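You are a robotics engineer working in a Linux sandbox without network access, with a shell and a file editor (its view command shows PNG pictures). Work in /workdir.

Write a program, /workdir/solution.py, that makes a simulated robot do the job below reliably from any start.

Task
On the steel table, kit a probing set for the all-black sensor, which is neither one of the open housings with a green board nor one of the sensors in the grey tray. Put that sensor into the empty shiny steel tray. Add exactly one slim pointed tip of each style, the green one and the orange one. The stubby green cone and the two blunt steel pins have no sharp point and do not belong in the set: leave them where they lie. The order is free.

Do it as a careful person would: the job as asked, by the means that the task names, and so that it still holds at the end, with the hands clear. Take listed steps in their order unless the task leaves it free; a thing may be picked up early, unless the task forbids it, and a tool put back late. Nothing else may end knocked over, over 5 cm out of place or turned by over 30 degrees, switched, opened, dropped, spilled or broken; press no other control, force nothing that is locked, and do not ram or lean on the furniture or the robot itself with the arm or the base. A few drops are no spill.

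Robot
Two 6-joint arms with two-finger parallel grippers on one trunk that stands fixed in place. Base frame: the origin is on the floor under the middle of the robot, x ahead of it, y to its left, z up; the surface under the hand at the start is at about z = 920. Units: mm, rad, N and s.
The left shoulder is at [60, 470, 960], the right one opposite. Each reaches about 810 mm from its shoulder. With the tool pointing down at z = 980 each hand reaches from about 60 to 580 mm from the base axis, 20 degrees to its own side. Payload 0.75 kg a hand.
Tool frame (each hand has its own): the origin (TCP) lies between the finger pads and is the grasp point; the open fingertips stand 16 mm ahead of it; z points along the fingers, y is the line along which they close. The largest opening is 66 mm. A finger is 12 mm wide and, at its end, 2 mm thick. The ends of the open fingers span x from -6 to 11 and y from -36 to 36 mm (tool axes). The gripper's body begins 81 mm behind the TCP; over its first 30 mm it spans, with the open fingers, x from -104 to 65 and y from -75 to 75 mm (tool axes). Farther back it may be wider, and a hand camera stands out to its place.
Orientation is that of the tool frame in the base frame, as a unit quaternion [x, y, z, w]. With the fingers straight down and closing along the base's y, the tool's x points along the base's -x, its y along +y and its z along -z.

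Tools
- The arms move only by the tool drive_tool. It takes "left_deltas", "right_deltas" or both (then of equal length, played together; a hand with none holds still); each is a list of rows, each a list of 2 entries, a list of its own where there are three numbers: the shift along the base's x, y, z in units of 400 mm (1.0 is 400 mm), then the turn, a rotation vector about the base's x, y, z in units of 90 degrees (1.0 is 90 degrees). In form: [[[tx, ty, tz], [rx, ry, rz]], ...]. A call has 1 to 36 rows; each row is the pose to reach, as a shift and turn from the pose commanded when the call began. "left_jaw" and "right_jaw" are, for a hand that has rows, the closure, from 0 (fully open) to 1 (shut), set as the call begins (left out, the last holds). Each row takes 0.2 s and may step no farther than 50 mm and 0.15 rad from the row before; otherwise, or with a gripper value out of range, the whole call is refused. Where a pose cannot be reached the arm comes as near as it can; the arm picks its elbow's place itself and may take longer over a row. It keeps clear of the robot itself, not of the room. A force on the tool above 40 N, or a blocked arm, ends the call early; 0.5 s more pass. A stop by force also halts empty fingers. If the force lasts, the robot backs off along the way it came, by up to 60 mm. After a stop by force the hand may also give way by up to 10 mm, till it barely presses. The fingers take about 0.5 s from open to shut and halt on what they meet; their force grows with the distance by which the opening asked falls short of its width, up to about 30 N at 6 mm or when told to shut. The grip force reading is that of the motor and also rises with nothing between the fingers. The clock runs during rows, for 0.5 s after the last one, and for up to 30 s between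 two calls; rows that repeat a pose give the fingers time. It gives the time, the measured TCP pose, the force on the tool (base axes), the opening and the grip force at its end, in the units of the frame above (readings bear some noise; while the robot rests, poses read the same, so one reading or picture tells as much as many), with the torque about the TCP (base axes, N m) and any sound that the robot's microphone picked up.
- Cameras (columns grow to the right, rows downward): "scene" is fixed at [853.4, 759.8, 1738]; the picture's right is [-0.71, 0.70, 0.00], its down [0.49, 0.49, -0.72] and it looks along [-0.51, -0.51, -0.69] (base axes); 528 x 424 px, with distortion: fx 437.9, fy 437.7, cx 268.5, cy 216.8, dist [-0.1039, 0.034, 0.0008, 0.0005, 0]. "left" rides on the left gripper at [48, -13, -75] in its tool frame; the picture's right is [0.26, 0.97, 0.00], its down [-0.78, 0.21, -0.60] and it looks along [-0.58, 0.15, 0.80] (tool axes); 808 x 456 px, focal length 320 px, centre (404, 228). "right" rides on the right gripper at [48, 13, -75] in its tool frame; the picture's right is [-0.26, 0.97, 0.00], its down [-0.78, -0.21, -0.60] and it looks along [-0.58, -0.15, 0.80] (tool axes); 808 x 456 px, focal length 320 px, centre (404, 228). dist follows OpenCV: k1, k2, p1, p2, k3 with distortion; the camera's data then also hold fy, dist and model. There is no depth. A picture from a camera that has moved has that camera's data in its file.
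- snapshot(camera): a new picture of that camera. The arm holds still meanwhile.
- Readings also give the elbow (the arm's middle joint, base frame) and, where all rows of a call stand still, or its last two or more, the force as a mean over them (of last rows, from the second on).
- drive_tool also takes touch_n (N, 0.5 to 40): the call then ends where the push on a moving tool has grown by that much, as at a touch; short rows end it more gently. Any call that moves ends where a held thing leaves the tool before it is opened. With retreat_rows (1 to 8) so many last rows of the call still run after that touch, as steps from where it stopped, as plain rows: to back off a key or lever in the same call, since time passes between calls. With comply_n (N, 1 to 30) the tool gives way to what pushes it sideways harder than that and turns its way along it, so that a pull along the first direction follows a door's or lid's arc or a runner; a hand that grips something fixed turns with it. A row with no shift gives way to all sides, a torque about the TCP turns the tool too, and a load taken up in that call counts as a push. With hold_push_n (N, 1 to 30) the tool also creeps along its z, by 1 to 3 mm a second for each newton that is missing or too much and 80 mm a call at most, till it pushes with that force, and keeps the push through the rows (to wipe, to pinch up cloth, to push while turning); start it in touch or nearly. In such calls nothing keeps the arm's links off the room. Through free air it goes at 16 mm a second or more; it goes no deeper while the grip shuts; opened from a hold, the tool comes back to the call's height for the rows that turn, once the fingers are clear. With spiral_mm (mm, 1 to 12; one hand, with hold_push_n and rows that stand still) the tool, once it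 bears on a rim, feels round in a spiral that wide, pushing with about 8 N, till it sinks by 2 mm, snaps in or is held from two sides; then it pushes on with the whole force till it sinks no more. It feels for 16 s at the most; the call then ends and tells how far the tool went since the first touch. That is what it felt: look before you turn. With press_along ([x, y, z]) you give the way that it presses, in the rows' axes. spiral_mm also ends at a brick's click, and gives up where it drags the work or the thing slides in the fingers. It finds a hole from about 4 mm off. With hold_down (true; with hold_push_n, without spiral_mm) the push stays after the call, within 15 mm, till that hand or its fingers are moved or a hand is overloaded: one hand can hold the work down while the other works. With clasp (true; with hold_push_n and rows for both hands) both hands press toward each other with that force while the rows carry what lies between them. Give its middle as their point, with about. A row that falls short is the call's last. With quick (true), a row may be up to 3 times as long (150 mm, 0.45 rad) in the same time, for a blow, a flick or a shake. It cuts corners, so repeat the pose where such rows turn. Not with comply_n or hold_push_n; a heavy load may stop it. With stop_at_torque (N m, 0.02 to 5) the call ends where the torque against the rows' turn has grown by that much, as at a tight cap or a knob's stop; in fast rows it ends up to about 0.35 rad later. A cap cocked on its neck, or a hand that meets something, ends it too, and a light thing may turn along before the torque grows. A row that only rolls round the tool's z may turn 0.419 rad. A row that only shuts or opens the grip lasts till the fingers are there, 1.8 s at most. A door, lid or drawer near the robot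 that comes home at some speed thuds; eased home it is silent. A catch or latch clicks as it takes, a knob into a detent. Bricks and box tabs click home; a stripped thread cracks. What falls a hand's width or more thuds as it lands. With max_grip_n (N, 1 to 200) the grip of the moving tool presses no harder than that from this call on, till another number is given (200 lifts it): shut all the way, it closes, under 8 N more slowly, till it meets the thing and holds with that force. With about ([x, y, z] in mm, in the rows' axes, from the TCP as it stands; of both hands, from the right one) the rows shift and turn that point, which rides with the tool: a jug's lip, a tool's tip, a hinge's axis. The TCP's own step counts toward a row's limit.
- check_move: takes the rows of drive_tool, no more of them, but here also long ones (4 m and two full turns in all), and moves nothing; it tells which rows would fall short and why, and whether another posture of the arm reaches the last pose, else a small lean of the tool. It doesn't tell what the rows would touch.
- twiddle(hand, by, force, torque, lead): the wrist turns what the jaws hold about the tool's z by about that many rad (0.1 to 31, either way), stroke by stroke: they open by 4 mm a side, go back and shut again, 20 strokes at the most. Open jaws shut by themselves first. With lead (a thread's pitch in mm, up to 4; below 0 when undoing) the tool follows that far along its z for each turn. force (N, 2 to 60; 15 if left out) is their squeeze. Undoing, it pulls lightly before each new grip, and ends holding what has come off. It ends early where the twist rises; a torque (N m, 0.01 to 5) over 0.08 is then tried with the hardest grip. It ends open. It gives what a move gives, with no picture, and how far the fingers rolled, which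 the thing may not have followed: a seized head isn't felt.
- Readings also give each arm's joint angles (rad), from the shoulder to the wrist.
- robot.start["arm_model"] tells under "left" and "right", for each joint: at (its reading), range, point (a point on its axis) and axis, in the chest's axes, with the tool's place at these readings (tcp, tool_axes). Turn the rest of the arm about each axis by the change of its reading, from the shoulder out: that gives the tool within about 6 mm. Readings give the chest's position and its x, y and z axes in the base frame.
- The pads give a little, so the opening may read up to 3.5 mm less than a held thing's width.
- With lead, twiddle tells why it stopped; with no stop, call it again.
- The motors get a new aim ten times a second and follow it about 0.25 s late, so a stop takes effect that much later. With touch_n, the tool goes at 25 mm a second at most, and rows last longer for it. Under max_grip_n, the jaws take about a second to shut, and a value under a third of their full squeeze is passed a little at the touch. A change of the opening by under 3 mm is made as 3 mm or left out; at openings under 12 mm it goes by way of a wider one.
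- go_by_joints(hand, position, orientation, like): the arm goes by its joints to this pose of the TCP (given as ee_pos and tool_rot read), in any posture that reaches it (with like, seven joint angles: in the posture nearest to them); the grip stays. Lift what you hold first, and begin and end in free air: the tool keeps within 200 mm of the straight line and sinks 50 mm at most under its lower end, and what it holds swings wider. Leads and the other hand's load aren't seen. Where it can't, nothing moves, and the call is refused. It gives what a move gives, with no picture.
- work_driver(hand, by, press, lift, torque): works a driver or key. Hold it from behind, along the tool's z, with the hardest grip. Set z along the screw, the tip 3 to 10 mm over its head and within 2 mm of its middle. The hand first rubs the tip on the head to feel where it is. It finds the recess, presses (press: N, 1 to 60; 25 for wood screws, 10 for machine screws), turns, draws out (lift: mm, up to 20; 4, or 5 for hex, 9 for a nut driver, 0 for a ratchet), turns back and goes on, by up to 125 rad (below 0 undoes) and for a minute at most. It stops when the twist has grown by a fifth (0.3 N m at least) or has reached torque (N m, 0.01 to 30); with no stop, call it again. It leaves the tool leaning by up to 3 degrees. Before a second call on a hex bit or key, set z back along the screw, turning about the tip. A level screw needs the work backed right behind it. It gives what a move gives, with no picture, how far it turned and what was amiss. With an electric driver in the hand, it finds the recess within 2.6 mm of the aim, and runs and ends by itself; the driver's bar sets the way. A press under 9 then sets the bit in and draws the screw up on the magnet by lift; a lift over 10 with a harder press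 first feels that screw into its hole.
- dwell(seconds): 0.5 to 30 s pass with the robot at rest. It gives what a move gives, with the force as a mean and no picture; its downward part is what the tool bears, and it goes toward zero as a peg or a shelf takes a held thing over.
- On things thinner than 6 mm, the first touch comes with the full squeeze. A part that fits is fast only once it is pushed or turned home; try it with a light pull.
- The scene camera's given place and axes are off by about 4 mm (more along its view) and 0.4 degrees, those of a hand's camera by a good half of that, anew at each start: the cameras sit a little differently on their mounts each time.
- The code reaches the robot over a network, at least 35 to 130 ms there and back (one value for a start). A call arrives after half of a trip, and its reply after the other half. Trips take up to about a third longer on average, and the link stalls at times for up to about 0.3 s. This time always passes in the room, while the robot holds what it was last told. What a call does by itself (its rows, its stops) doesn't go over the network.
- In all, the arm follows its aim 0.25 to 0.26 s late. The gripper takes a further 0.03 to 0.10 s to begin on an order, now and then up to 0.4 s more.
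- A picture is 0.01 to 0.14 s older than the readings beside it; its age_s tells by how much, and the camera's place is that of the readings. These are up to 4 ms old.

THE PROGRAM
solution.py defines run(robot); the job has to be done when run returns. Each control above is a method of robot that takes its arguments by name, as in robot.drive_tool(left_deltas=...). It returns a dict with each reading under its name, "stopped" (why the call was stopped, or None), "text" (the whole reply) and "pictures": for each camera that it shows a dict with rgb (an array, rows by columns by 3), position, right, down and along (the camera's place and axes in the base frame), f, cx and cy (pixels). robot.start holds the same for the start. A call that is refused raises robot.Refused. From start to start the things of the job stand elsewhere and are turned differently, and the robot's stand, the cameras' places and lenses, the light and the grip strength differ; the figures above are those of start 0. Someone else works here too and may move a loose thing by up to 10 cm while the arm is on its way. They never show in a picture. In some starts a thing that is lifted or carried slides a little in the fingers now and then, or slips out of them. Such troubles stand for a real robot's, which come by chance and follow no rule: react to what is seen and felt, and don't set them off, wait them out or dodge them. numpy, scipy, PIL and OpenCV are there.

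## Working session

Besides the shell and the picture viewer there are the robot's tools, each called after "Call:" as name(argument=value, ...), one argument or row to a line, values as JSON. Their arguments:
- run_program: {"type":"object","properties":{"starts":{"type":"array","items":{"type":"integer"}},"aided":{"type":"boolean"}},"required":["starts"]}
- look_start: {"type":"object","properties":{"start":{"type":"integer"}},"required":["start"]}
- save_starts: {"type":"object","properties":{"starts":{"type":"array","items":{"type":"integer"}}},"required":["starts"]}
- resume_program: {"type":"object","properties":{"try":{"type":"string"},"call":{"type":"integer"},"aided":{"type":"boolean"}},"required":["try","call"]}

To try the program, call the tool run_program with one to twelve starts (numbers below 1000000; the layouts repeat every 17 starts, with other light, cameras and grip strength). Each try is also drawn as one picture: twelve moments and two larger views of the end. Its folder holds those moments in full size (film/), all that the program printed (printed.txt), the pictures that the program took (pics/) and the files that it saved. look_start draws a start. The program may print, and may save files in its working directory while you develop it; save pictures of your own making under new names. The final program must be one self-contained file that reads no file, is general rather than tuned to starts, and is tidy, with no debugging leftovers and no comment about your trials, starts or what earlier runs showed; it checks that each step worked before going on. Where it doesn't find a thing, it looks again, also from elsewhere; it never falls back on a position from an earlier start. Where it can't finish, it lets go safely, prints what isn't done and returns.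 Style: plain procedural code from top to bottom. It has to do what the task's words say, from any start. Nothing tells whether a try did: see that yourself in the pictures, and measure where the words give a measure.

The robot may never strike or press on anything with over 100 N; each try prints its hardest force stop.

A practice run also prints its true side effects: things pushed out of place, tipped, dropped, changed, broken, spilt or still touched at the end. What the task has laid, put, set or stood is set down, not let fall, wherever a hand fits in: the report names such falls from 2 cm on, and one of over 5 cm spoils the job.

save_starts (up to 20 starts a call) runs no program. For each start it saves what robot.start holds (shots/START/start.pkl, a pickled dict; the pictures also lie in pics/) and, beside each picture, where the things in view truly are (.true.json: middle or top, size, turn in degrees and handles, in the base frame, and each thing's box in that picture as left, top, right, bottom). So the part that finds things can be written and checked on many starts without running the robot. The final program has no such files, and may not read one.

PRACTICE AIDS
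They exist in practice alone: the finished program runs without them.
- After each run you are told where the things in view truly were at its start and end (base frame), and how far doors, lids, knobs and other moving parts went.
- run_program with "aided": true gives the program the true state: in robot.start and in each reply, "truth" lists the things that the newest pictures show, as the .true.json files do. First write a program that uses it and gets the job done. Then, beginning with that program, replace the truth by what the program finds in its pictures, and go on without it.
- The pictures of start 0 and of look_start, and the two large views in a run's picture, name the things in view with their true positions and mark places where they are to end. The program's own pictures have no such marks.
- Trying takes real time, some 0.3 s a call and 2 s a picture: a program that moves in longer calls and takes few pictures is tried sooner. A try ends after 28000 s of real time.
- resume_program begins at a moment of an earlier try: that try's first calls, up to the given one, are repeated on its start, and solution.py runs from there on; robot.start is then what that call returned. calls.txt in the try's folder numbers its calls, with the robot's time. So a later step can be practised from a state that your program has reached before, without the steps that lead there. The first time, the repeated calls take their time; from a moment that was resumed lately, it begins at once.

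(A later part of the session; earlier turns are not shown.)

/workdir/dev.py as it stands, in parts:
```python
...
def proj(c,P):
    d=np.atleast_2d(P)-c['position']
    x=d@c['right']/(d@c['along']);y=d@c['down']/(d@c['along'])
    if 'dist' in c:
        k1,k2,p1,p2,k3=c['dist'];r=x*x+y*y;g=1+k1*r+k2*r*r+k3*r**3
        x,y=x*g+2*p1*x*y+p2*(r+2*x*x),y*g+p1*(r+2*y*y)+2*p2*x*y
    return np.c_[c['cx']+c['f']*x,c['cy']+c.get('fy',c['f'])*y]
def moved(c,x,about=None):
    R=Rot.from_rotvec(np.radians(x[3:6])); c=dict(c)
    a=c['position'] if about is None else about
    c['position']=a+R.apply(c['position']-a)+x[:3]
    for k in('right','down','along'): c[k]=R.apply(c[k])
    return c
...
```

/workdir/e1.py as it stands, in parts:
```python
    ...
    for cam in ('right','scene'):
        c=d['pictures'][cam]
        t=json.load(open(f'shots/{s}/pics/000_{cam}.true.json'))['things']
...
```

```bash
cd /workdir; cat > kin.py <<'E'
from dev import *
def fk(m,q):
    R=np.eye(3);t=np.zeros(3);ax=[];pt=[]
    for i in (0,1,3,4,5,6):
        a=np.array(m['axis'][i]);a=a/np.linalg.norm(a);p=np.array(m['point'][i])+[0,0,960]
        ax.append(R@a);pt.append(R@p+t)
        Q=Rot.from_rotvec(a*(q[i]-m['at'][i])).as_matrix()
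        t=R@(p-Q@p)+t;R=R@Q
    P=R@(np.array(m['tcp'])+[0,0,960])+t
    J=np.array([np.r_[np.cross(a,P-p),a] for a,p in zip(ax,pt)]).T
    return P,Rot.from_matrix(R@np.array(m['tool_axes']).T),J
E
python3 - <<'E'
from kin import *
import glob
log,am=pickle.load(open(sorted(glob.glob('runs/*_start1/log.pkl'))[-1],'rb'))
last=None
for i,l in enumerate(log):
    h=l['h'];r=l['r'];q=r[h+'_joint angles'];P,R,J=fk(am[h],q)
    p=np.array(r[h+'_ee_pos']);Rm=Rot.from_quat(r[h+'_tool_rot'])
    e=np.r_[l['p']-p,(Rot.from_quat(l['q'])*Rm.inv()).as_rotvec()]
    if l['kind']!='dwell': first=p;k=l['kind']
    if (i+1==len(log) or log[i+1]['kind']!='dwell') and (h=='left' or k=='joints'):
        print(h[0],k[0],l['p'].round(0),'cmd-meas',e[:3].round(1),'mrad',(np.linalg.solve(J,e)*1000).round(0),'creep',(p-first).round(1),'F',np.round(r[h+'_wrist_force']),'fk',round(np.linalg.norm(P-p),1))
E
```

```text
l j [ 442.  352. 1050.] cmd-meas [ 2.9 -1.8  4.4] mrad [  2.  -1. -13.  -1.  -4.   4.] creep [ 0.3 -0.7 -0.3] F [-13.   5.  -5.] fk 0.4
l m [ 442.  352. 1030.] cmd-meas [ 0.7 -0.1 -0.1] mrad [ 0. -2.  2. -1. -7.  1.] creep [ 0.  -0.1 -0.9] F [0. 0. 6.] fk 0.2
l m [ 442.  352. 1025.] cmd-meas [ 0.5 -0.1  0.5] mrad [-1. -3.  2.  1. -5.  0.] creep [-0.1  0.  -0.2] F [ 1. -1.  6.] fk 0.2
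l m [ 442.  352. 1020.] cmd-meas [ 1.  -0.2  0.4] mrad [-1. -1. -0.  1. -5.  0.] creep [ 0.   0.  -0.1] F [ 1. -1.  7.] fk 0.2
l m [ 442.  352. 1015.] cmd-meas [ 0.6 -0.2 -0.2] mrad [ 0. -2.  3. -1. -7.  2.] creep [ 0.2  0.  -0.5] F [ 1. -0.  6.] fk 0.3
l m [ 442.  352. 1020.] cmd-meas [ 1.8 -0.1  4.5] mrad [ -1.  -4. -10.   0.   2.  -0.] creep [0. 0. 0.] F [-12.   5.  -6.] fk 1.0
l m [ 442.  352. 1025.] cmd-meas [ 2.7 -0.4  6.8] mrad [ -1.  -5. -16.  -1.   3.   0.] creep [-0.1  0.   0.1] F [-11.   4.  -6.] fk 0.8
l m [ 442.  352. 1030.] cmd-meas [ 2.2 -0.   7.1] mrad [ -1.  -7. -15.  -1.   3.  -0.] creep [ 0.2 -0.1  0.5] F [-12.   4.  -7.] fk 0.7
l m [ 442.  352. 1035.] cmd-meas [ 2.3 -0.3  8.1] mrad [ -1.  -6. -19.  -1.   7.   0.] creep [-0.1  0.1  0.1] F [-10.   4.  -6.] fk 0.6
l m [ 442.  352. 1040.] cmd-meas [ 1.9 -0.2  7.7] mrad [ -1.  -7. -16.  -1.   5.   0.] creep [0.1 0.  0.2] F [-10.   4.  -7.] fk 0.4
l m [ 442.  352. 1050.] cmd-meas [ 1.9 -0.1  8.3] mrad [ -2.  -8. -17.   1.   5.  -1.] creep [ 0.  -0.1  0.4] F [-10.   3.  -7.] fk 0.6
l m [ 444.  357. 1050.] cmd-meas [1.6 1.4 6.4] mrad [ -4.  -9. -10.  -1.   0.  -3.] creep [0.1 0.3 0. ] F [-9.  2. -6.] fk 0.5
l m [ 445.  361. 1050.] cmd-meas [1.6 1.3 6.1] mrad [ -4.  -7. -11.  -0.   2.  -3.] creep [0.  0.2 0. ] F [-11.   2.  -6.] fk 0.4
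l m [ 448.  371. 1050.] cmd-meas [1.1 0.8 4.3] mrad [-3. -5. -7.  1.  0. -2.] creep [0.1 0.3 0. ] F [-13.   3.  -7.] fk 0.3
l m [ 447.  366. 1050.] cmd-meas [ 0.5 -0.4  4.1] mrad [ 0. -7. -5.  1. -1.  1.] creep [-0.3 -0.9  0.1] F [-5.  2. -2.] fk 0.5
l m [ 445.  361. 1050.] cmd-meas [ 0.4 -0.7  4.2] mrad [ 1. -7. -5.  1. -0.  2.] creep [-0.1 -0.4  0. ] F [-2.  1.  3.] fk 0.4
l m [ 442.  352. 1050.] cmd-meas [ 0.1 -0.3  4.4] mrad [ 1. -8. -4.  0. -0.  2.] creep [ 0.  -0.1  0. ] F [0. 1. 3.] fk 0.6
l m [ 423.  358. 1050.] cmd-meas [-1.9  0.4 13.8] mrad [  1. -38.   2.  -0.  -7.   2.] creep [-1.1  0.4  0.1] F [18. -6.  5.] fk 0.4
l m [ 428.  356. 1050.] cmd-meas [ 0.7 -0.1 10.6] mrad [  0. -21.  -9.  -1.  -3.   1.] creep [ 0.2 -0.1  0.2] F [-5.  2. -6.] fk 0.7
l m [ 433.  355. 1050.] cmd-meas [ 1.4 -0.8  4.4] mrad [  1.  -2. -12.   1.   4.   2.] creep [ 0.1 -0.1  0.3] F [-13.   6.  -7.] fk 0.6
l m [ 442.  352. 1050.] cmd-meas [ 1.1 -0.9  4.3] mrad [  1.  -3. -11.   1.   3.   2.] creep [ 0.4 -0.1  0. ] F [-15.   6.  -8.] fk 0.5
l j [ 528.  325. 1050.] cmd-meas [ 0.6 -1.3  5.7] mrad [  2.  -3. -15.   0.   6.   3.] creep [0.3 0.  0.1] F [-22.   8. -10.] fk 0.2
l m [ 528.  325. 1030.] cmd-meas [-0.5 -0.5  9. ] mrad [  1. -20.   3.   0.  -7.   2.] creep [-0.4  0.1 -1.5] F [12. -3.  6.] fk 0.5
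l m [ 528.  325. 1025.] cmd-meas [-1.  -0.2  9. ] mrad [  1. -21.   5.   1.  -6.   2.] creep [ 0.1 -0.1  0. ] F [ 9. -2.  6.] fk 0.7
l m [ 528.  325. 1020.] cmd-meas [-0.5 -0.2 10.9] mrad [  1. -24.   4.  -0.  -7.   2.] creep [-0.1  0.  -0.2] F [12. -3.  7.] fk 0.8
l m [ 528.  325. 1015.] cmd-meas [-0.8 -0.4 11.7] mrad [  1. -26.   4.  -0.  -6.   2.] creep [ 0.   0.  -0.3] F [14. -4.  6.] fk 0.7
l m [ 528.  325. 1020.] cmd-meas [ 0.1 -0.6 14.7] mrad [  1. -25.  -9.  -1.   1.   2.] creep [0.  0.  0.1] F [-11.   3.  -7.] fk 0.5
l m [ 528.  325. 1025.] cmd-meas [-0.3 -0.3 13.3] mrad [  1. -23.  -7.  -0.   2.   2.] creep [ 0.1 -0.1  0.2] F [-12.   4.  -8.] fk 0.7
l m [ 528.  325. 1030.] cmd-meas [-0.3 -0.3 11.3] mrad [  1. -19.  -7.   0.   1.   2.] creep [0.  0.  0.3] F [-15.   4.  -8.] fk 0.7
l m [ 528.  325. 1035.] cmd-meas [ 0.3 -0.7 12.5] mrad [  1. -17. -15.   0.   5.   2.] creep [-0.3  0.1  0.1] F [-14.   3.  -8.] fk 0.7
l m [ 528.  325. 1040.] cmd-meas [-0.1 -0.4  9.6] mrad [  0. -14. -10.   1.   3.   2.] creep [0.1 0.  0.2] F [-18.   6.  -9.] fk 0.8
l m [ 528.  325. 1050.] cmd-meas [ 0.1 -0.5  5.5] mrad [ 1. -6. -8.  0.  2.  2.] creep [0.1 0.  0.1] F [-22.   7. -10.] fk 0.9
l m [ 530.  330. 1050.] cmd-meas [0.5 0.8 5.5] mrad [-2. -6. -8.  0.  2. -3.] creep [ 0.   0.1 -0.1] F [-14.   4.  -4.] fk 0.5
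l m [ 531.  335. 1050.] cmd-meas [0.6 0.5 5.7] mrad [ -2.  -5. -10.   0.   4.  -2.] creep [0.  0.1 0. ] F [-13.   3.  -3.] fk 0.4
l m [ 534.  344. 1050.] cmd-meas [0.3 0.1 5.1] mrad [-1. -6. -7.  1.  1. -1.] creep [0.2 0.5 0. ] F [-18.   4.  -6.] fk 0.1
l m [ 533.  340. 1050.] cmd-meas [-0.6 -2.4  5.6] mrad [ 5. -7. -8.  1.  2.  6.] creep [0. 0. 0.] F [-21.   7.  -8.] fk 0.5
l m [ 531.  335. 1050.] cmd-meas [-0.9 -2.1  5.3] mrad [ 4. -9. -3.  1. -0.  5.] creep [ 0.  -0.1  0. ] F [-14.   6.  -5.] fk 0.5
l m [ 528.  325. 1050.] cmd-meas [-0.9 -0.8  5.6] mrad [  2. -10.  -2.   0.  -0.   3.] creep [ 0.  -0.1  0. ] F [-10.   4.  -3.] fk 0.1
l m [ 509.  331. 1050.] cmd-meas [-3.   0.3 21.8] mrad [  1. -49.   5.   1.  -6.   2.] creep [-0.5  0.2 -0.1] F [25. -7.  7.] fk 0.6
l m [ 514.  330. 1050.] cmd-meas [-0.6 -0.5 15.1] mrad [  2. -25. -10.  -1.   1.   3.] creep [0.1 0.  0.4] F [-10.   3.  -8.] fk 0.5
l m [ 519.  328. 1050.] cmd-meas [ 0.7 -0.5  6.4] mrad [  1.  -4. -16.   0.   7.   2.] creep [ 0.2 -0.1  0. ] F [-21.   8.  -9.] fk 0.8
l m [ 528.  325. 1050.] cmd-meas [-0.4 -0.5  6.2] mrad [ 1. -8. -8.  0.  4.  2.] creep [ 0.6 -0.2  0.4] F [-23.   7. -10.] fk 0.5
l j [ 633.  293. 1050.] cmd-meas [ 0.2 -1.1  4.3] mrad [ 1. -8.  3.  2. -9.  3.] creep [ 0.1 -0.3 -0.6] F [ 2. -1.  7.] fk 0.8
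l m [ 633.  293. 1030.] cmd-meas [ 0.8 -1.2  9.9] mrad [  1. -14.  -2.   3.  -9.   1.] creep [-0.2  0.  -0.8] F [ 6. -1.  5.] fk 0.7
l m [ 633.  293. 1025.] cmd-meas [ 0.  -1.   9.6] mrad [  1. -16.   2.   4.  -9.   1.] creep [ 0.   0.  -0.1] F [ 7. -2.  6.] fk 1.0
l m [ 633.  293. 1020.] cmd-meas [ 0.3 -1.   9.1] mrad [  0. -15.   2.   4. -10.   1.] creep [ 0.   0.  -0.2] F [ 6. -2.  6.] fk 1.4
l m [ 633.  293. 1015.] cmd-meas [ 0. -1.  9.] mrad [  1. -15.   1.   1.  -7.   2.] creep [ 0.   0.  -0.2] F [ 7. -1.  6.] fk 1.0
l m [ 633.  293. 1020.] cmd-meas [ 1.1 -1.5 13.1] mrad [  1. -13. -13.   3.   2.   1.] creep [0. 0. 0.] F [-17.   4.  -7.] fk 1.0
l m [ 633.  293. 1025.] cmd-meas [ 1.3 -1.2 13.7] mrad [  0. -14. -14.   3.   1.   1.] creep [0.  0.  0.3] F [-17.   5.  -7.] fk 0.9
l m [ 633.  293. 1030.] cmd-meas [ 0.7 -1.4 12.3] mrad [  1. -14. -10.   3.  -1.   1.] creep [0.  0.1 0.2] F [-17.   6.  -7.] fk 0.7
l m [ 633.  293. 1035.] cmd-meas [ 1.2 -1.4 13.4] mrad [  1. -14. -11.   3.  -3.   2.] creep [0.  0.  0.2] F [-16.   5.  -8.] fk 0.7
l m [ 633.  293. 1040.] cmd-meas [ 0.8 -1.2 11.9] mrad [  1. -11. -14.   1.   2.   2.] creep [0.  0.  0.4] F [-19.   7.  -7.] fk 0.8
l m [ 633.  293. 1050.] cmd-meas [ 1.1 -1.4 11.5] mrad [  1.  -8. -17.   1.   3.   3.] creep [-0.1  0.1  0.3] F [-19.   6.  -8.] fk 0.8
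l m [ 635.  297. 1050.] cmd-meas [ 2.1  1.4 10.7] mrad [ -4.  -7. -16.   2.   2.  -5.] creep [0.1 0.1 0.5] F [-21.   6.  -8.] fk 0.6
l m [ 636.  302. 1050.] cmd-meas [2.1 0.9 9.4] mrad [ -3.  -7. -12.   2.  -2.  -4.] creep [0. 0. 0.] F [-22.   5.  -8.] fk 0.2
l m [ 639.  312. 1050.] cmd-meas [1.5 0.9 7.3] mrad [-3. -7. -7.  3. -4. -4.] creep [ 0.1 -0.1  0. ] F [-23.   6.  -9.] fk 0.5
l m [ 638.  307. 1050.] cmd-meas [ 0.7 -1.3  7.5] mrad [ 3. -7. -7. -3. -4.  5.] creep [-0.1 -0.4  0. ] F [-8.  3.  0.] fk 0.1
l m [ 636.  302. 1050.] cmd-meas [ 0.6 -1.8  7.6] mrad [ 4. -7. -7. -4. -3.  6.] creep [-0.1 -0.2  0. ] F [-9.  3. -2.] fk 0.1
l m [ 633.  293. 1050.] cmd-meas [ 0.6 -1.6  7.7] mrad [ 3. -7. -8. -4. -3.  6.] creep [0.  0.1 0. ] F [-5.  2.  1.] fk 1.0
l m [ 614.  299. 1050.] cmd-meas [-3.3 -0.1 28.8] mrad [  2. -54.  10.  -2. -11.   3.] creep [-0.7  0.3 -0.4] F [25. -8.  4.] fk 0.3
l m [ 619.  297. 1050.] cmd-meas [-1.  -1.  21.5] mrad [  3. -34.  -3.  -3.  -6.   4.] creep [0.  0.  0.3] F [-7.  3. -7.] fk 0.1
l m [ 624.  296. 1050.] cmd-meas [ 0.7 -1.6  8.9] mrad [ 3. -8. -9. -2. -2.  5.] creep [0.1 0.  0.3] F [-20.   7.  -7.] fk 0.3
l m [ 633.  293. 1050.] cmd-meas [ 0.6 -1.4  7.5] mrad [ 3. -8. -7. -4. -4.  5.] creep [ 0.4 -0.1  0.1] F [-22.   6.  -8.] fk 0.2
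l m [ 347.  381. 1110.] cmd-meas [-5.8  2.7  9.2] mrad [ -2. -34.   5.  -2.   4.   1.] creep [-1.9  0.8 -0.2] F [13. -5.  4.] fk 0.1
r j [ 411. -278. 1050.] cmd-meas [-1.6 -1.6 13.9] mrad [ -3. -37.   3.   2.  -6.  -4.] creep [ 0.2 -0.8 -0.8] F [14.  8.  5.] fk 0.3
r j [ 490. -235. 1050.] cmd-meas [ 1.1 -0.1  6.1] mrad [ -2.  -5. -12.   2.   2.  -5.] creep [ 0.8  0.2 -0.2] F [-22. -11. -10.] fk 0.5
r j [ 587. -182. 1050.] cmd-meas [ 1.6 -0.9  4.2] mrad [-3. -4. -2.  1. -6. -4.] creep [ 0.2  0.  -0.1] F [-0. -0.  6.] fk 0.7
```

```bash
cd /workdir; python3 - <<'E'
from dev import *
L=pickle.load(open('runs/002_start0/log.pkl','rb'))
ims=[]
for i,(x0,y0) in zip((1,4,5,6),((270,120),(300,0),(280,0),(300,30))):
    im=L[i]['pictures']['left']['rgb'][y0:y0+220,x0:x0+240]
    im=(255*np.clip(im/150.,0,1)**0.7).astype(np.uint8)
    im=cv2.resize(im,None,fx=3,fy=3,interpolation=cv2.INTER_CUBIC)
    for g in range(0,240,20):
        cv2.line(im,(g*3+1,0),(g*3+1,8),(255,255,0));cv2.putText(im,str(x0+g),(g*3-8,20),0,.35,(255,255,0))
        cv2.line(im,(0,g*3+1),(8,g*3+1),(255,255,0));cv2.putText(im,str(y0+g),(10,g*3+5),0,.35,(255,255,0))
    ims.append(im)
cv2.imwrite('z.png',np.vstack([np.hstack(ims[:2]),np.hstack(ims[2:])])[...,::-1])
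E
```

```text
(no output)
```

View /workdir/z.png

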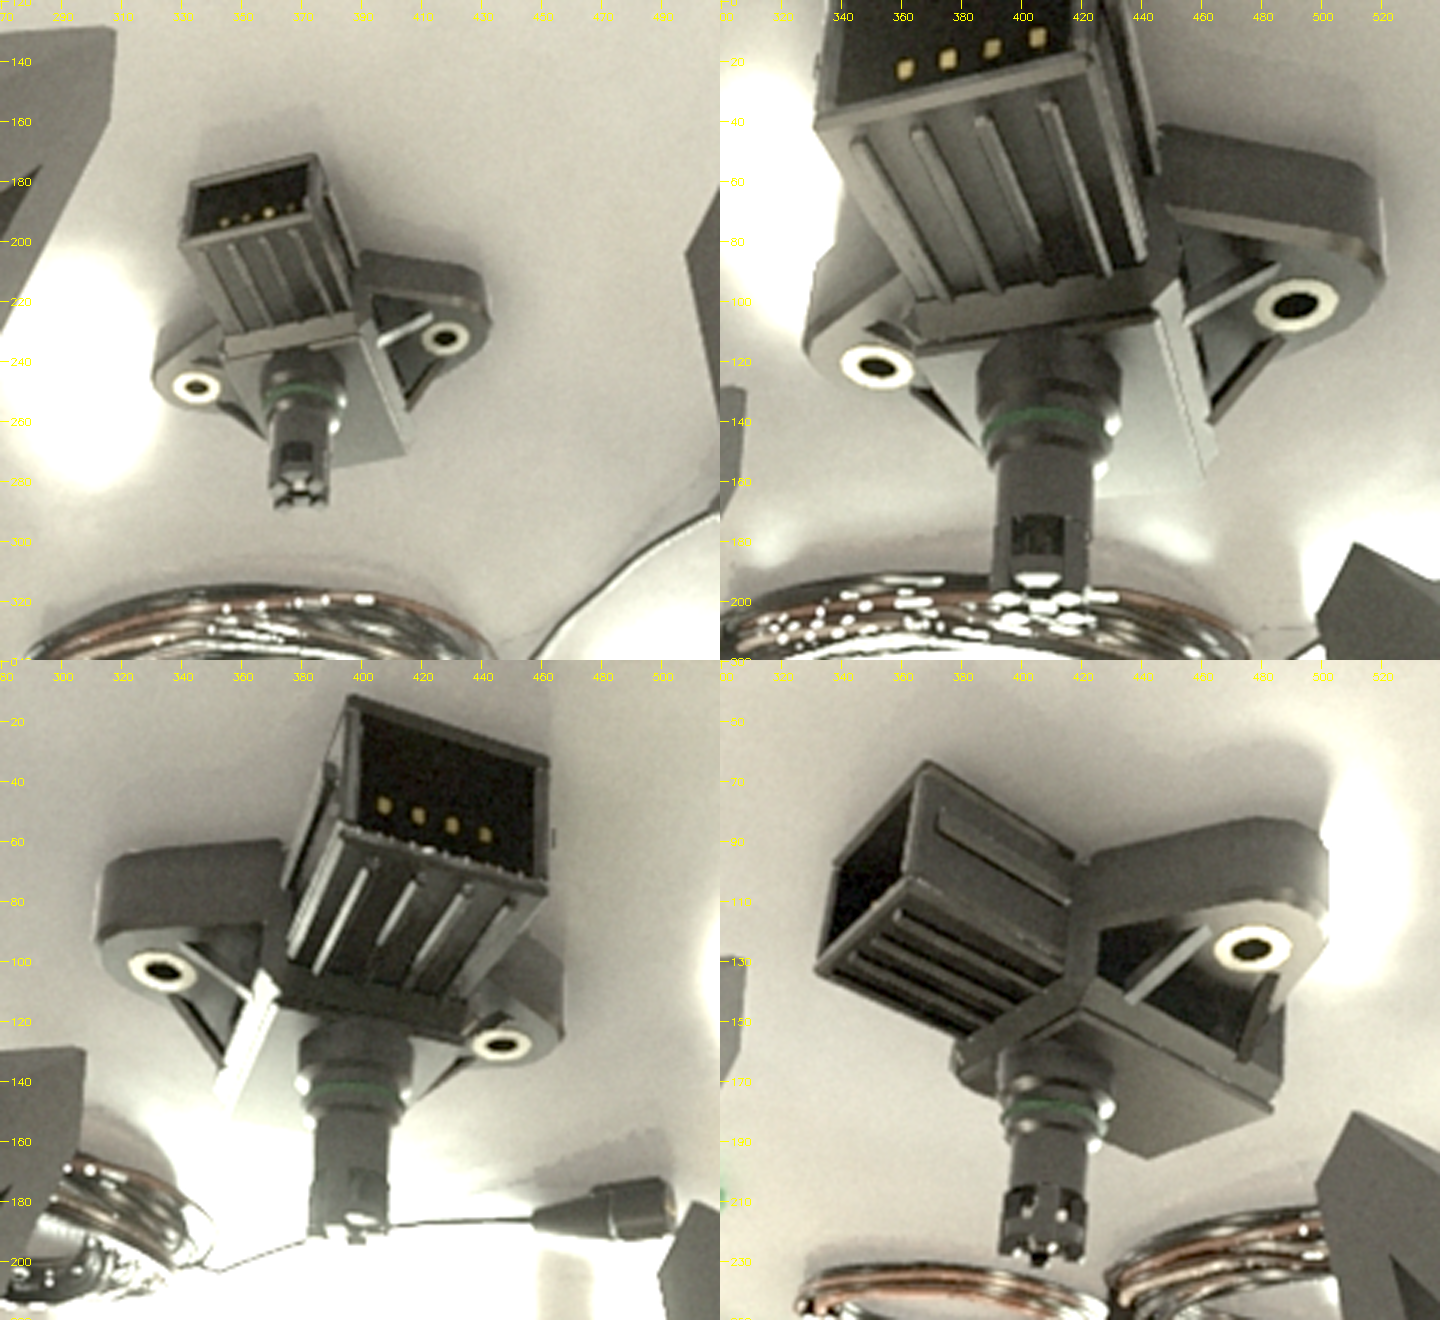

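```bash
cd /workdir; cat > ba.py <<'E'
from dev import *
L=pickle.load(open('runs/002_start0/log.pkl','rb'))
V={1:((270,120,0,0),dict(bL=(197,387),bR=(445,338),cbL=(190,183),cbR=(316,154),ctL=(180,243),ctR=(313,213),fR=(357,335),kR=(403,455),fL=(226,360),pt=(300,497))),
4:((300,0,720,0),dict(bL=(878,367),bR=(1296,306),ctL=(815,127),ctR=(1103,55),fR=(1155,310),kR=(1205,478),pt=(1042,607))),
5:((280,0,0,660),dict(bL=(162,971),bR=(502,1044),cbL=(349,696),cbR=(549,760),ctL=(340,830),ctR=(549,893),pt=(349,1232))),
6:((300,30,720,660),dict(bR=(1253,949),cbR=(928,762),cbL=(833,865),ctR=(913,878),ctL=(816,971),fR=(1082,1012),kR=(1273,1110),kL=(1146,1158),pt=(1042,1252)))}
def pts(p):
    a,yb,zb,w,z0,z1,wt,yf,yk,zt,yp=p
    return dict(bL=(a,yb,zb),bR=(-a,yb,zb),cbL=(w,-47,z0),cbR=(-w,-47,z0),ctL=(w,-47,z1),ctR=(-w,-47,z1),fR=(-wt,yf,zt),fL=(wt,yf,zt),kR=(-wt,yk,zt),kL=(wt,yk,zt),pt=(0,yp,74))
def tcpof(c,n):
    sg=1 if n=='left' else -1
    R=np.array([c['right'],c['down'],c['along']])
    Rt=np.array([[.26*sg,.97,0],[-.78,.21*sg,-.6],[-.58,.15*sg,.8]])
    T=R.T@Rt; return c['position']-T@np.array([48,-13*sg,-75]),T
Ro=Rot.from_euler('z',-84,degrees=True);to=np.array([656,286,920])
def res(x):
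    P=pts(x[:11]);o=[]
    for k,(i,((x0,y0,ox,oy),ob)) in enumerate(V.items()):
        c=L[i]['pictures']['left'];e=x[11+6*k:17+6*k];c=moved(c,e,tcpof(c,'left')[0])
        for n,(X,Y) in ob.items():
            o+=list(proj(c,Ro.apply(P[n])+to)[0]-[x0+(X-ox+.5)/3-.5,y0+(Y-oy+.5)/3-.5])
        o+=list(e/30)
    return np.r_[o,(x[8]-45)/1,(x[4]-3)/3]
if __name__=='__main__':
    r=least_squares(res,np.r_[38,15,15,18,3,28,18,-10,45,35,0,np.zeros(24)],loss='soft_l1')
    print(dict(zip('a,yb,zb,w,z0,z1,wt,yf,yk,zt,yp'.split(','),r.x[:11].round(1).tolist())));print(r.x[11:].reshape(4,6));print(np.abs(r.fun).mean(),r.fun)
E
python3 ba.py
```

```text
{'a': 38.6, 'yb': 13.7, 'zb': 18.6, 'w': 17.9, 'z0': 0.9, 'z1': 25.4, 'wt': 18.7, 'yf': -10.4, 'yk': 44.8, 'zt': 33.3, 'yp': -0.5}
[[-4.64 -0.45  5.32  5.24  0.17 -4.82]
 [-5.13 -6.35 -0.36  7.54 -1.24 -4.68]
 [-2.61 -5.72  7.79  7.09 -0.01 -4.03]
 [-7.97 -4.78 -1.99  6.85 -1.06 -5.22]]
0.35123202927493297 [-0.28  0.26 -0.12  0.46 -0.37  0.03  0.33  0.07 -0.53  0.13  0.83  0.22  0.34 -0.16  0.75 -0.7  -0.1   0.23 -0.6  -0.73 -0.15 -0.02  0.18  0.17  0.01 -0.16 -0.1  -0.04
  0.67 -0.42 -0.03 -1.5  -1.61  0.77  0.65  0.72 -1.14  0.46  1.14 -0.36 -0.17 -0.21 -0.01  0.25 -0.04 -0.16  0.55 -0.06 -0.47 -0.04 -0.15 -0.1   0.33  0.13  0.22  0.53
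 -0.16 -1.38 -0.39  0.48 -0.09 -0.19  0.26  0.24 -0.   -0.13 -0.03  0.2   0.66 -0.24 -0.17  0.36  0.23  0.36 -0.47 -0.03 -0.43 -1.3  -0.34  0.06  0.79 -0.2  -0.05  0.31
 -0.27 -0.16 -0.07  0.23 -0.04 -0.17 -0.18 -0.69]
```

```bash
cd /workdir; df -h . | tail -1; python3 - <<'E'
from kin import *
import glob
log,am=pickle.load(open('runs/004_start1/log.pkl','rb'))
for hand in ('left','right'):
  rows=[];prev=None
  for i,l in enumerate(log):
    h=l['h'];r=l['r'];q=np.array(r[h+'_joint angles']);P,R,J=fk(am[h],q)
    if h!=hand or l['kind']!='move': continue
    p=np.array(r[h+'_ee_pos']);Rm=Rot.from_quat(r[h+'_tool_rot'])
    e=np.linalg.solve(J,np.r_[l['p']-p,(Rot.from_quat(l['q'])*Rm.inv()).as_rotvec()])*1000
    tau=J.T@np.r_[np.array(r[h+'_wrist_force'])/1000,r[h+'_ft_torque']]
    rad=np.hypot(p[0]-60,abs(p[1])-470)
    rows.append(np.r_[e,tau,rad,q[[0,1,3,4,5,6]]])
  A=np.array(rows)
  for j in range(6):
    X=np.c_[A[:,6+j],A[:,12]/500,np.ones(len(A))]
    c=np.linalg.lstsq(X,A[:,j],rcond=None)[0]
    print(hand,j,c,'rms',np.std(X@c-A[:,j]).round(1),'tau',A[:,6+j].min().round(2),A[:,6+j].max().round(2),'e',A[:,j].min().round(),A[:,j].max().round())
  if hand=='right': print(A[20:40,[1,7,2,8,4,10,14,15,17]])
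print(log[5]['r']['text'])
E
```

```text
/dev/vda        252G  1.5G   80G   2% /
left 0 [-3.66  5.79 -5.5 ] rms 1.6 tau -0.73 0.89 e -5.0 5.0
left 1 [ 0.72 -7.35 -6.33] rms 11.5 tau -2.81 3.43 e -57.0 -1.0
left 2 [-1.98  3.21 -5.48] rms 3.8 tau -6.1 6.32 e -19.0 16.0
left 3 [-2.06  1.52 -1.13] rms 1.7 tau -0.23 0.27 e -4.0 4.0
left 4 [  1.76 -14.36  10.72] rms 3.4 tau -4.79 4.56 e -14.0 8.0
left 5 [-2.22  3.11 -1.77] rms 2.5 tau -0.1 0.06 e -5.0 7.0
right 0 [-2.6  -1.85  1.25] rms 1.8 tau -0.55 0.87 e -5.0 4.0
right 1 [  0.55  52.41 -70.41] rms 11.2 tau -3.69 3.65 e -52.0 1.0
right 2 [-1.91 -5.76 -0.03] rms 4.3 tau -6.33 6.61 e -27.0 15.0
right 3 [-1.9  -0.8   2.24] rms 1.4 tau -0.2 0.3 e -4.0 5.0
right 4 [ 1.56 -5.5   4.69] rms 3.2 tau -4.41 4.37 e -9.0 10.0
right 5 [-30.74  -1.87   0.87] rms 2.9 tau -0.05 0.1 e -7.0 7.0
[[-16.36  -1.98  -0.32  -3.43  -4.18  -1.88   0.5    0.98   1.68]
 [-18.34  -2.3    3.3   -3.33  -5.83  -1.54   0.5    1.     1.67]
 [-21.68  -2.35   7.46  -3.46  -9.07  -1.63   0.5    1.02   1.65]
 [-21.82  -1.83   6.01  -3.29  -7.49  -1.73   0.5    1.04   1.63]
 [-22.58   2.77  -7.64   4.48   0.61   2.3    0.5    1.03   1.64]
 [-18.58   2.66 -13.54   4.56   4.93   2.44   0.5    1.02   1.66]
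 [-15.18   2.57 -15.82   4.88   5.75   2.85   0.5    1.     1.67]
 [-15.98   2.93 -11.13   5.24   1.86   3.02   0.5    0.98   1.69]
 [-11.96   2.69 -16.46   5.38   5.1    3.32   0.5    0.96   1.71]
 [ -2.84   2.4  -18.06   6.04   5.84   4.29   0.5    0.91   1.75]
 [ -4.44   2.2   -9.29   5.97   0.62   4.37   0.5    0.9    1.75]
 [ -7.42   1.66  -4.03   4.61  -3.62   3.47   0.5    0.9    1.75]
 [ -4.     0.46 -10.03   2.61   1.4    2.31   0.5    0.9    1.75]
 [ -5.15  -1.31  -7.78  -0.72  -0.28   0.17   0.5    0.9    1.75]
 [ -6.12  -1.61  -5.5   -0.85  -1.57   0.35   0.5    0.9    1.75]
 [ -5.68  -0.15  -7.25   1.58  -0.21   1.7    0.5    0.9    1.75]
 [-50.97  -1.38  11.    -5.98  -8.06  -4.41   0.45   1.03   1.7 ]
 [-25.99   2.89 -10.76   3.83   1.32   1.57   0.45   1.02   1.71]
 [ -5.03   2.42 -11.15   6.02   1.12   4.     0.45   0.98   1.72]
 [  0.19   2.48 -22.4    6.05   7.14   4.2    0.49   0.92   1.75]]
clock: 6.6
left_ee_pos: [441.7, 351.9, 1024.7]
left_tool_rot: [0.15, 0.989, 0.0, -0.003]
left_wrist_force: [1.3, 0.8, 6.3]
left_ft_torque: [0.05, 0.43, -0.02]
left_finger_gap: 65.9
left_grasp_force: 0.1
left_joint angles: [0.3, 0.143, 0.0, 1.508, 0.0, 1.497, -0.003]
left_elbow: [156.9, 440.1, 1248.2]
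right_ee_pos: [313.0, -166.0, 1125.3]
right_tool_rot: [-0.001, 1.0, -0.004, -0.003]
right_wrist_force: [-5.5, -5.7, -6.3]
right_ft_torque: [0.16, -0.27, -0.02]
right_finger_gap: 65.9
right_grasp_force: 0.0
right_joint angles: [0.876, 0.166, 0.0, 1.138, 0.0, 1.85, 0.874]
right_elbow: [128.8, -387.1, 1246.0]
left joints allow a turn about the tool's z of: [2.967, -2.967]
chest position: [0.0, 0.2, 960.1]
chest axes: [[1.0, 0.0, 0.0], [0.0, 1.0, 0.0], [0.0, 0.0, 1.0]]
```

```bash
cd /workdir; mkdir -p src; cat > src/motion0.py <<'E'
import numpy as np, pickle
from scipy.spatial.transform import Rotation
JOINTS = [0, 1, 3, 4, 5, 6]
def turn(vector):
    return Rotation.from_rotvec(vector).as_matrix()
def turn_between(start, end):
    return Rotation.from_matrix(end @ start.T).as_rotvec()
def attitude(heading, lean=0.0, roll=0.0):
    return turn([0, 0, heading]) @ turn([0, -lean, 0]) @ turn([0, 0, roll]) @ np.diag([-1.0, 1.0, -1.0])
def forward(arm, joints):
    rot, shift, axes, points = np.eye(3), np.zeros(3), [], []
    for axis, point, angle in zip(arm['axes'], arm['points'], joints - arm['zero']):
        axes.append(rot @ axis)
        points.append(rot @ point + shift)
        step = turn(axis * angle)
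        shift = shift + rot @ (point - step @ point)
        rot = rot @ step
    tcp = rot @ arm['tcp'] + shift
    return tcp, rot @ arm['tool'], np.c_[np.cross(axes, tcp - np.array(points)), axes].T
def inverse(arm, pos, rot, joints):
    weight = np.array([1, 1, 1, 200, 200, 200.0])
    for _ in range(40):
        p, r, jac = forward(arm, joints)
        miss = weight * np.r_[pos - p, turn_between(r, rot)]
        if np.linalg.norm(miss) < 0.05:
            break
        jac = jac * weight[:, None]
        step = np.linalg.solve(jac.T @ jac + 25 * np.eye(6), jac.T @ miss)
        joints = np.clip(joints + step / max(1, np.abs(step).max() / 0.4), *arm['range'].T)
    return joints, np.linalg.norm(miss)
def make_arm(start, hand):
    m = start['arm_model'][hand]
    chest = np.array(start['chest position'])
    axes = np.array(m['axis'])[JOINTS]
    arm = dict(hand=hand, axes=axes / np.linalg.norm(axes, axis=1)[:, None], points=np.array(m['point'])[JOINTS] + chest,
               zero=np.array(m['at'])[JOINTS], range=np.array(m['range'])[JOINTS], tcp=np.array(m['tcp']) + chest,
               tool=Rotation.from_matrix(np.array(m['tool_axes']).T).as_matrix())
    arm['lag'] = np.array([[-3, -47, -14, -2, -7, -4], [3, -6, 4, 2, 4, 4]]) / 1000
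    note(arm, start)
    arm['aim'] = arm['joints'] + arm['lag'].mean(0) * [1, .5, 1, 1, 1, 1]
    return arm
def note(arm, reply):
    h = arm['hand']
    arm['pos'] = np.array(reply[h + '_ee_pos'])
    arm['rot'] = Rotation.from_quat(reply[h + '_tool_rot']).as_matrix()
    arm['joints'] = inverse(arm, arm['pos'], arm['rot'], np.array(reply[h + '_joint angles'])[JOINTS])[0]
    arm['gap'] = reply[h + '_finger_gap']
def load(arm, pos):
    return np.array([1, np.linalg.norm((pos - arm['points'][1])[:2]) / 500, 1, 1, 1, 1])
def drive(robot, arm, pos, rot, step=30, **options):
    shift, spin = pos - arm['pos'], turn_between(arm['rot'], rot)
    count = int(np.clip(np.ceil(max(np.linalg.norm(shift) / step, np.linalg.norm(spin) / .1)), 1, 34))
    joints, aim = arm['joints'], arm['aim']
    lag = aim - joints
    p0, r0, _ = forward(arm, aim)
    rows, run, last = [], np.zeros(6), (p0, r0)
    for k in np.arange(1, count + 1) / count:
        p = arm['pos'] + k * shift
        goal = inverse(arm, p, turn(k * spin) @ arm['rot'], joints)[0]
        change = goal - joints
        run = np.where(change * run > 0, run + change, change)
        limits = arm['lag'] * load(arm, p)
        full = np.where(change > 0, limits[1], limits[0])
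        lag = lag + (full - lag) * np.clip(np.abs(change) / .003, 0, 1) * (np.where(change > 0, full > lag, full < lag) | (np.abs(run) > .03))
        joints = goal
        pc, rc, _ = forward(arm, joints + lag)
        n = int(np.ceil(max(np.linalg.norm(pc - last[0]) / 48, np.linalg.norm(turn_between(last[1], rc)) / .145, .5)))
        for i in range(1, n + 1):
            pi = last[0] + (pc - last[0]) * i / n; ri = turn(turn_between(last[1], rc) * i / n) @ last[1]
            rows.append([((pi - p0) / 400).tolist(), (turn_between(r0, ri) / (np.pi / 2)).tolist()])
        last = pc, rc
    before = arm['joints']
    reply = robot.drive_tool(**{arm['hand'] + '_deltas': rows + rows[-1:]}, **options)
    note(arm, reply)
    arm['aim'] = joints + lag
    seen = (arm['aim'] - arm['joints']) / load(arm, pos)
    for j in range(6):
        if abs(run[j]) > .015 and (arm['joints'][j] - before[j]) * np.sign(run[j]) > .008:
            side = int(run[j] > 0)
            arm['lag'][side, j] += .5 * (seen[j] - arm['lag'][side, j])
    print(arm['hand'][0], len(rows), (arm['pos'] - pos).round(1), np.degrees(turn_between(rot, arm['rot'])).round(1), reply['stopped'], round(np.linalg.norm(reply[arm['hand']+'_wrist_force'])), (arm['lag'][:, 1:3].T.ravel() * 1000).round())
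    return reply
E
cat src/motion0.py - > solution.py <<'E'
def run(robot):
    arms={h:make_arm(robot.start,h) for h in ('left','right')}
    rng=np.random.default_rng(1)
    for h,az in (('left',-.3),('right',.3)):
        a=arms[h];u=np.array([np.cos(az),np.sin(az),0]);sh=a['points'][1]
        p=sh+400*u+[0,0,130];R=attitude(az,0)
        drive(robot,a,p,R);drive(robot,a,p,R)
        for jaw in (0,.33,.66,1,.8,0):
            r=robot.drive_tool(**{h+'_deltas':[[[0,0,0],[0,0,0]]]*3,h+'_jaw':jaw});note(a,r)
            print('jaw',jaw,a['gap'],r[h+'_grasp_force'])
            if jaw in(.33,.66,1): robot.snapshot(camera=h)
        robot.snapshot(camera='scene')
        for rad,tilt in ((470,0),(600,.6)):
            c=sh+rad*u+[0,0,90];R=attitude(az,tilt)
            for s in (30,30,30,30,5,5,5):
                p=(c+rng.uniform(-1,1,3)*s*.7) if s>10 else p+rng.uniform(-1,1,3)*s
                print('--',s)
                for i in range(3):
                    drive(robot,a,p,R)
                    if np.linalg.norm(a['pos']-p)<1.5: break
        drive(robot,a,sh+300*u+[0,0,150],attitude(az,0))
E
```

```text
(no output)
```

Call:
run_program(
  starts=[7],
  aided=true,
)

```text
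start 7: the program ran to its end; ended at 90 s after 81 calls; force stops 0; side effects: none; picture: runs/005_start7/film.png
truly, at the start (base frame, mm): pressure sensor middle [472.0, 136.0, 957.0], turned -89.0 degrees; steel tray middle [398.0, -86.0, 945.0], turned 0.0 degrees; dosing nozzle middle [510.0, -217.0, 927.0], turned 0.0 degrees; dosing nozzle middle [410.0, -217.0, 927.0], turned 0.0 degrees; tumbling cone middle [704.0, 5.0, 932.0], turned 102.0 degrees; eight millimetre gauge pin middle [631.0, -213.0, 925.0], turned 0.0 degrees; nine millimetre gauge pin middle [371.0, 177.0, 926.0], turned 0.0 degrees; long harness plug middle [768.0, 383.0, 930.0], turned -125.0 degrees
truly, at the end (base frame, mm): pressure sensor middle [472.0, 136.0, 957.0], turned -89.0 degrees; steel tray middle [398.0, -86.0, 945.0], turned 0.0 degrees; dosing nozzle middle [510.0, -217.0, 927.0], turned 0.0 degrees; tumbling cone middle [704.0, 5.0, 932.0], turned 102.0 degrees; eight millimetre gauge pin middle [631.0, -213.0, 925.0], turned 0.0 degrees; nine millimetre gauge pin middle [371.0, 177.0, 926.0], turned 0.0 degrees; staked housing middle [590.0, -485.0, 937.0], turned -95.0 degrees; returned sensor middle [590.0, -660.0, 961.0], turned 1.0 degrees
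 21 [-43.  -8. -12.   2.]
-- 5
l 1 [-1.2 -0.6  1.4] [-0.1 -0.3 -0. ] None 25 [-40.  -8. -12.  -3.]
l 1 [-1.5  0.  -0.1] [-0.2  0.2  0. ] None 23 [-40.  -8. -12.  -3.]
l 11 [-0.  -1.1  0.4] [-0.1 -0.3  0.2] None 15 [-38.  -8. -12.  -4.]
r 8 [ 0.7 -2.  -0.6] [-0.1  0.2 -0.1] None 19 [-47.  -8. -13.   4.]
r 1 [ 1.4 -1.  -1.1] [ 0.1 -0.1 -0.1] None 9 [-47.  -8. -13.   4.]
jaw 0 65.9 0.0
jaw 0.33 43.9 0.0
jaw 0.66 22.0 0.0
jaw 1 0.0 17.6
jaw 0.8 13.0 0.1
jaw 0 65.9 0.0
-- 30
r 3 [-0.7 -0.3  0.7] [ 0.   0.  -0.1] None 28 [-47.  -6. -14.   4.]
-- 30
r 1 [ 1.2 -1.2  1.1] [ 0.  -0.2 -0.1] None 15 [-47.  -6. -14.   7.]
r 1 [0.5 0.5 0.5] [ 0.  -0.1 -0.1] None 20 [-47.  -6. -14.   7.]
-- 30
r 1 [-0.4  1.5 -0.8] [-0.1  0.3  0.1] None 27 [-50.  -6. -14.   9.]
r 1 [-0.9 -0.2  0.5] [ 0.2 -0.4 -0.1] None 22 [-50.  -6. -14.   9.]
-- 30
r 2 [-0.9 -0.3  0.1] [-0.1 -0.  -0.1] None 28 [-50.  -4. -17.   9.]
-- 5
r 1 [-2.2 -0.4  0.1] [-0.2  0.4 -0.1] None 27 [-50.  -4. -17.   9.]
r 1 [0.8 0.1 1.2] [ 0.2 -0.4  0.3] None 24 [-50.  -4. -17.   9.]
r 1 [ 0.6 -0.5  0.2] [ 0.   0.  -0.1] None 20 [-50.  -4. -17.   9.]
-- 5
r 1 [ 0.3  0.5 -0.3] [-0.   0.1 -0.1] None 29 [-50.  -6. -15.   9.]
-- 5
r 1 [0.3 0.6 0.8] [ 0.  -0.1 -0.1] None 30 [-50.  -6. -15.  11.]
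-- 30
r 6 [-1.   0.8 -2.4] [-0.   0.3 -0.1] None 11 [-50.  -6. -15.   7.]
r 1 [-0.5  0.6 -0.8] [-0.3  0.4 -0.2] None 15 [-50.  -6. -15.   7.]
-- 30
r 2 [-2.5 -0.6  6. ] [-0.  -0.1  0.4] None 19 [-46.  -6. -15.   9.]
r 1 [ 1.  -1.  -2.9] [-0.1  0.  -0. ] None 10 [-46.  -6. -15.   9.]
r 1 [-1.5 -1.6  1.9] [-0.2  0.1 -0. ] None 11 [-46.  -6. -15.   9.]
-- 30
r 2 [-0.1  0.1  0.5] [-0.3  0.2 -0. ] None 29 [-46.  -8.  -9.   9.]
-- 30
r 1 [-1.3 -1.5 -0.2] [-0.2  0.6 -0. ] None 24 [-46.  -8.  -9.   9.]
r 1 [-0.7  0.3 -0.5] [-0.2  0.2  0.1] None 25 [-46.  -8.  -9.   9.]
-- 5
r 1 [ 0.2 -0.6  5.2] [ 0.2 -0.7  0.1] None 27 [-43.  -8.  -9.  10.]
r 1 [-3.  -0.6 -3.3] [ 0.1  0.9 -0.4] None 3 [-43.  -8.  -9.  10.]
r 1 [ 0.7  0.2 -2. ] [-0.1  0.  -0.1] None 27 [-43.  -8.  -9.  10.]
-- 5
r 1 [-1.9 -1.5 -1.7] [-0.2  0.6 -0. ] None 29 [-43.  -6. -12.  10.]
r 1 [0.5 1.4 0.8] [ 0.  -0.3  0. ] None 17 [-43.  -6. -12.  10.]
r 1 [0.  1.3 0.3] [ 0.3 -0.2 -0. ] None 3 [-43.  -6. -12.  10.]
-- 5
r 1 [-2.  -0.2  0.5] [ 0.1 -0.3 -0.1] None 32 [-43.  -6. -12.  -2.]
r 1 [-1.9  0.1 -1. ] [-0.   0.1  0. ] None 28 [-43.  -6. -20.  -2.]
r 1 [0.8 0.7 0.2] [ 0.1  0.2 -0.1] None 30 [-43.  -6. -20.  -2.]
r 11 [ 0.2 -0.2  0.2] [ 0.3 -0.3  0.2] None 16 [-40.  -6. -20.  -4.]
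```

```bash
cd /workdir; cat runs/005_start7/printed.txt | paste -sd' ' | sed 's/ -- /\n/g; s/None//g; s/  */ /g' | cut -c1-260; ls runs/005_start7/pics/*.png
```

```text
l 5 [ 2.2 -0.9 -0.8] [-0.1 -0.2 -0.1] 17 [-47. -9. -12. 4.] l 1 [-1.7 -0.2 -1.3] [-0.1 0.2 -0.2] 11 [-47. -9. -12. 4.] jaw 0 65.9 0.1 jaw 0.33 43.9 0.1 jaw 0.66 22.0 0.0 jaw 1 0.0 17.4 jaw 0.8 13.0 0.1 jaw 0 65.9 0.0
30 l 3 [-0.5 -0.2 0.3] [ 0.2 0.1 -0.2] 13 [-47. -9. -11. 4.]
30 l 2 [-2.4 0.1 -0.3] [-0.1 0. 0.1] 24 [-47. -3. -21. 4.] l 1 [ 0.6 -0.8 0.5] [-0.1 0.1 0.1] 24 [-47. -3. -20. 4.]
30 l 1 [ 0.2 1.9 -1.7] [0.4 0.1 0.1] 26 [-47. -3. -20. 1.] l 1 [0.1 0.9 0.9] [ 0.1 -0.1 0.1] 8 [-47. -3. -20. 1.]
30 l 2 [ 0.7 -0.6 -0.8] [0. 0.1 0.2] 22 [-49. -3. -20. 3.]
5 l 1 [-0.7 0.3 0.6] [-0.1 0. 0.2] 23 [-49. -3. -20. 3.]
5 l 1 [ 2. -0.9 -1. ] [-0.2 -0.7 0.2] 13 [-49. -3. -20. 3.] l 1 [ 0.2 -0.3 -0.7] [ 0. 0.2 -0.2] 18 [-49. -3. -20. 3.]
5 l 1 [-1.7 0.8 -0.3] [0.2 0.1 0.2] 19 [-49. -3. -20. 3.] l 1 [ 0.3 -0.1 1. ] [ 0.2 -0.1 -0.2] 20 [-49. -3. -20. 3.]
30 l 6 [ 1.2 -2.6 0.7] [-0.3 0.1 0.1] 18 [-49. -7. -12. 3.] l 1 [ 0.9 -1. 7.3] [-0.5 -0.9 0.1] 22 [-49. -7. -12. 3.] l 1 [-2.2 2.2 -6.1] [0.7 0.9 0.1] 7 [-49. -7. -12. 3.]
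30 l 2 [ 0.3 1.6 -0. ] [0.1 0.5 0.2] 25 [-49. -10. -4. 3.] l 1 [-0.5 0.4 7. ] [-0.2 -0.7 -0.1] 29 [-49. -10. -4. 5.] l 1 [ 0.8 -0.6 -3.7] [ 0.1 0.2 -0.1] 24 [-49. -10. -4. 5.]
30 l 2 [-1.6 -0.1 3.5] [-0. -0.1 0.1] 23 [-47. -10. -4. 5.] l 1 [-0.4 -0.3 -1.2] [-0.1 -0.2 0.1] 8 [-47. -10. -4. 5.]
30 l 1 [-0.2 0.9 0.5] [-0.1 -0.3 0.1] 22 [-47. -7. -12. 5.]
5 l 1 [-1. 0.7 -3.3] [ 0.4 0.7 -0.4] 23 [-47. -8. -12. 5.] l 1 [0.1 0.6 6.5] [-0.3 -0.8 0.2] 12 [-47. -8. -12. 5.] l 1 [ 0.9 0.6 -0.9] [ 0. -0.1 -0.1] 5 [-47. -8. -12. 5.]
5 l 1 [-0.3 -0.2 4. ] [-0.2 -0.7 0.1] 21 [-43. -8. -12. 2.] l 1 [-0. -0.2 0. ] [0.1 0. 0. ] 21 [-43. -8. -12. 2.]
5 l 1 [-1.2 -0.6 1.4] [-0.1 -0.3 -0. ] 25 [-40. -8. -12. -3.] l 1 [-1.5 0. -0.1] [-0.2 0.2 0. ] 23 [-40. -8. -12. -3.] l 11 [-0. -1.1 0.4] [-0.1 -0.3 0.2] 15 [-38. -8. -12. -4.] r 8 [ 0.7 -2. -0.6] [-0.1 0.2 -0.1] 19 [-47. -8. -13. 4.] r 1 [ 1.4 -1. -1.1] [ 0.
30 r 3 [-0.7 -0.3 0.7] [ 0. 0. -0.1] 28 [-47. -6. -14. 4.]
30 r 1 [ 1.2 -1.2 1.1] [ 0. -0.2 -0.1] 15 [-47. -6. -14. 7.] r 1 [0.5 0.5 0.5] [ 0. -0.1 -0.1] 20 [-47. -6. -14. 7.]
30 r 1 [-0.4 1.5 -0.8] [-0.1 0.3 0.1] 27 [-50. -6. -14. 9.] r 1 [-0.9 -0.2 0.5] [ 0.2 -0.4 -0.1] 22 [-50. -6. -14. 9.]
30 r 2 [-0.9 -0.3 0.1] [-0.1 -0. -0.1] 28 [-50. -4. -17. 9.]
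5 r 1 [-2.2 -0.4 0.1] [-0.2 0.4 -0.1] 27 [-50. -4. -17. 9.] r 1 [0.8 0.1 1.2] [ 0.2 -0.4 0.3] 24 [-50. -4. -17. 9.] r 1 [ 0.6 -0.5 0.2] [ 0. 0. -0.1] 20 [-50. -4. -17. 9.]
5 r 1 [ 0.3 0.5 -0.3] [-0. 0.1 -0.1] 29 [-50. -6. -15. 9.]
5 r 1 [0.3 0.6 0.8] [ 0. -0.1 -0.1] 30 [-50. -6. -15. 11.]
30 r 6 [-1. 0.8 -2.4] [-0. 0.3 -0.1] 11 [-50. -6. -15. 7.] r 1 [-0.5 0.6 -0.8] [-0.3 0.4 -0.2] 15 [-50. -6. -15. 7.]
30 r 2 [-2.5 -0.6 6. ] [-0. -0.1 0.4] 19 [-46. -6. -15. 9.] r 1 [ 1. -1. -2.9] [-0.1 0. -0. ] 10 [-46. -6. -15. 9.] r 1 [-1.5 -1.6 1.9] [-0.2 0.1 -0. ] 11 [-46. -6. -15. 9.]
30 r 2 [-0.1 0.1 0.5] [-0.3 0.2 -0. ] 29 [-46. -8. -9. 9.]
30 r 1 [-1.3 -1.5 -0.2] [-0.2 0.6 -0. ] 24 [-46. -8. -9. 9.] r 1 [-0.7 0.3 -0.5] [-0.2 0.2 0.1] 25 [-46. -8. -9. 9.]
5 r 1 [ 0.2 -0.6 5.2] [ 0.2 -0.7 0.1] 27 [-43. -8. -9. 10.] r 1 [-3. -0.6 -3.3] [ 0.1 0.9 -0.4] 3 [-43. -8. -9. 10.] r 1 [ 0.7 0.2 -2. ] [-0.1 0. -0.1] 27 [-43. -8. -9. 10.]
5 r 1 [-1.9 -1.5 -1.7] [-0.2 0.6 -0. ] 29 [-43. -6. -12. 10.] r 1 [0.5 1.4 0.8] [ 0. -0.3 0. ] 17 [-43. -6. -12. 10.] r 1 [0. 1.3 0.3] [ 0.3 -0.2 -0. ] 3 [-43. -6. -12. 10.]
5 r 1 [-2. -0.2 0.5] [ 0.1 -0.3 -0.1] 32 [-43. -6. -12. -2.] r 1 [-1.9 0.1 -1. ] [-0. 0.1 0. ] 28 [-43. -6. -20. -2.] r 1 [0.8 0.7 0.2] [ 0.1 0.2 -0.1] 30 [-43. -6. -20. -2.] r 11 [ 0.2 -0.2 0.2] [ 0.3 -0.3 0.2] 16 [-40. -6. -20. -4.]
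runs/005_start7/pics/000_left.png
runs/005_start7/pics/000_right.png
runs/005_start7/pics/000_scene.png
runs/005_start7/pics/006_left.png
runs/005_start7/pics/008_left.png
runs/005_start7/pics/010_left.png
runs/005_start7/pics/014_scene.png
runs/005_start7/pics/054_right.png
runs/005_start7/pics/056_right.png
runs/005_start7/pics/058_right.png
runs/005_start7/pics/062_scene.png
```

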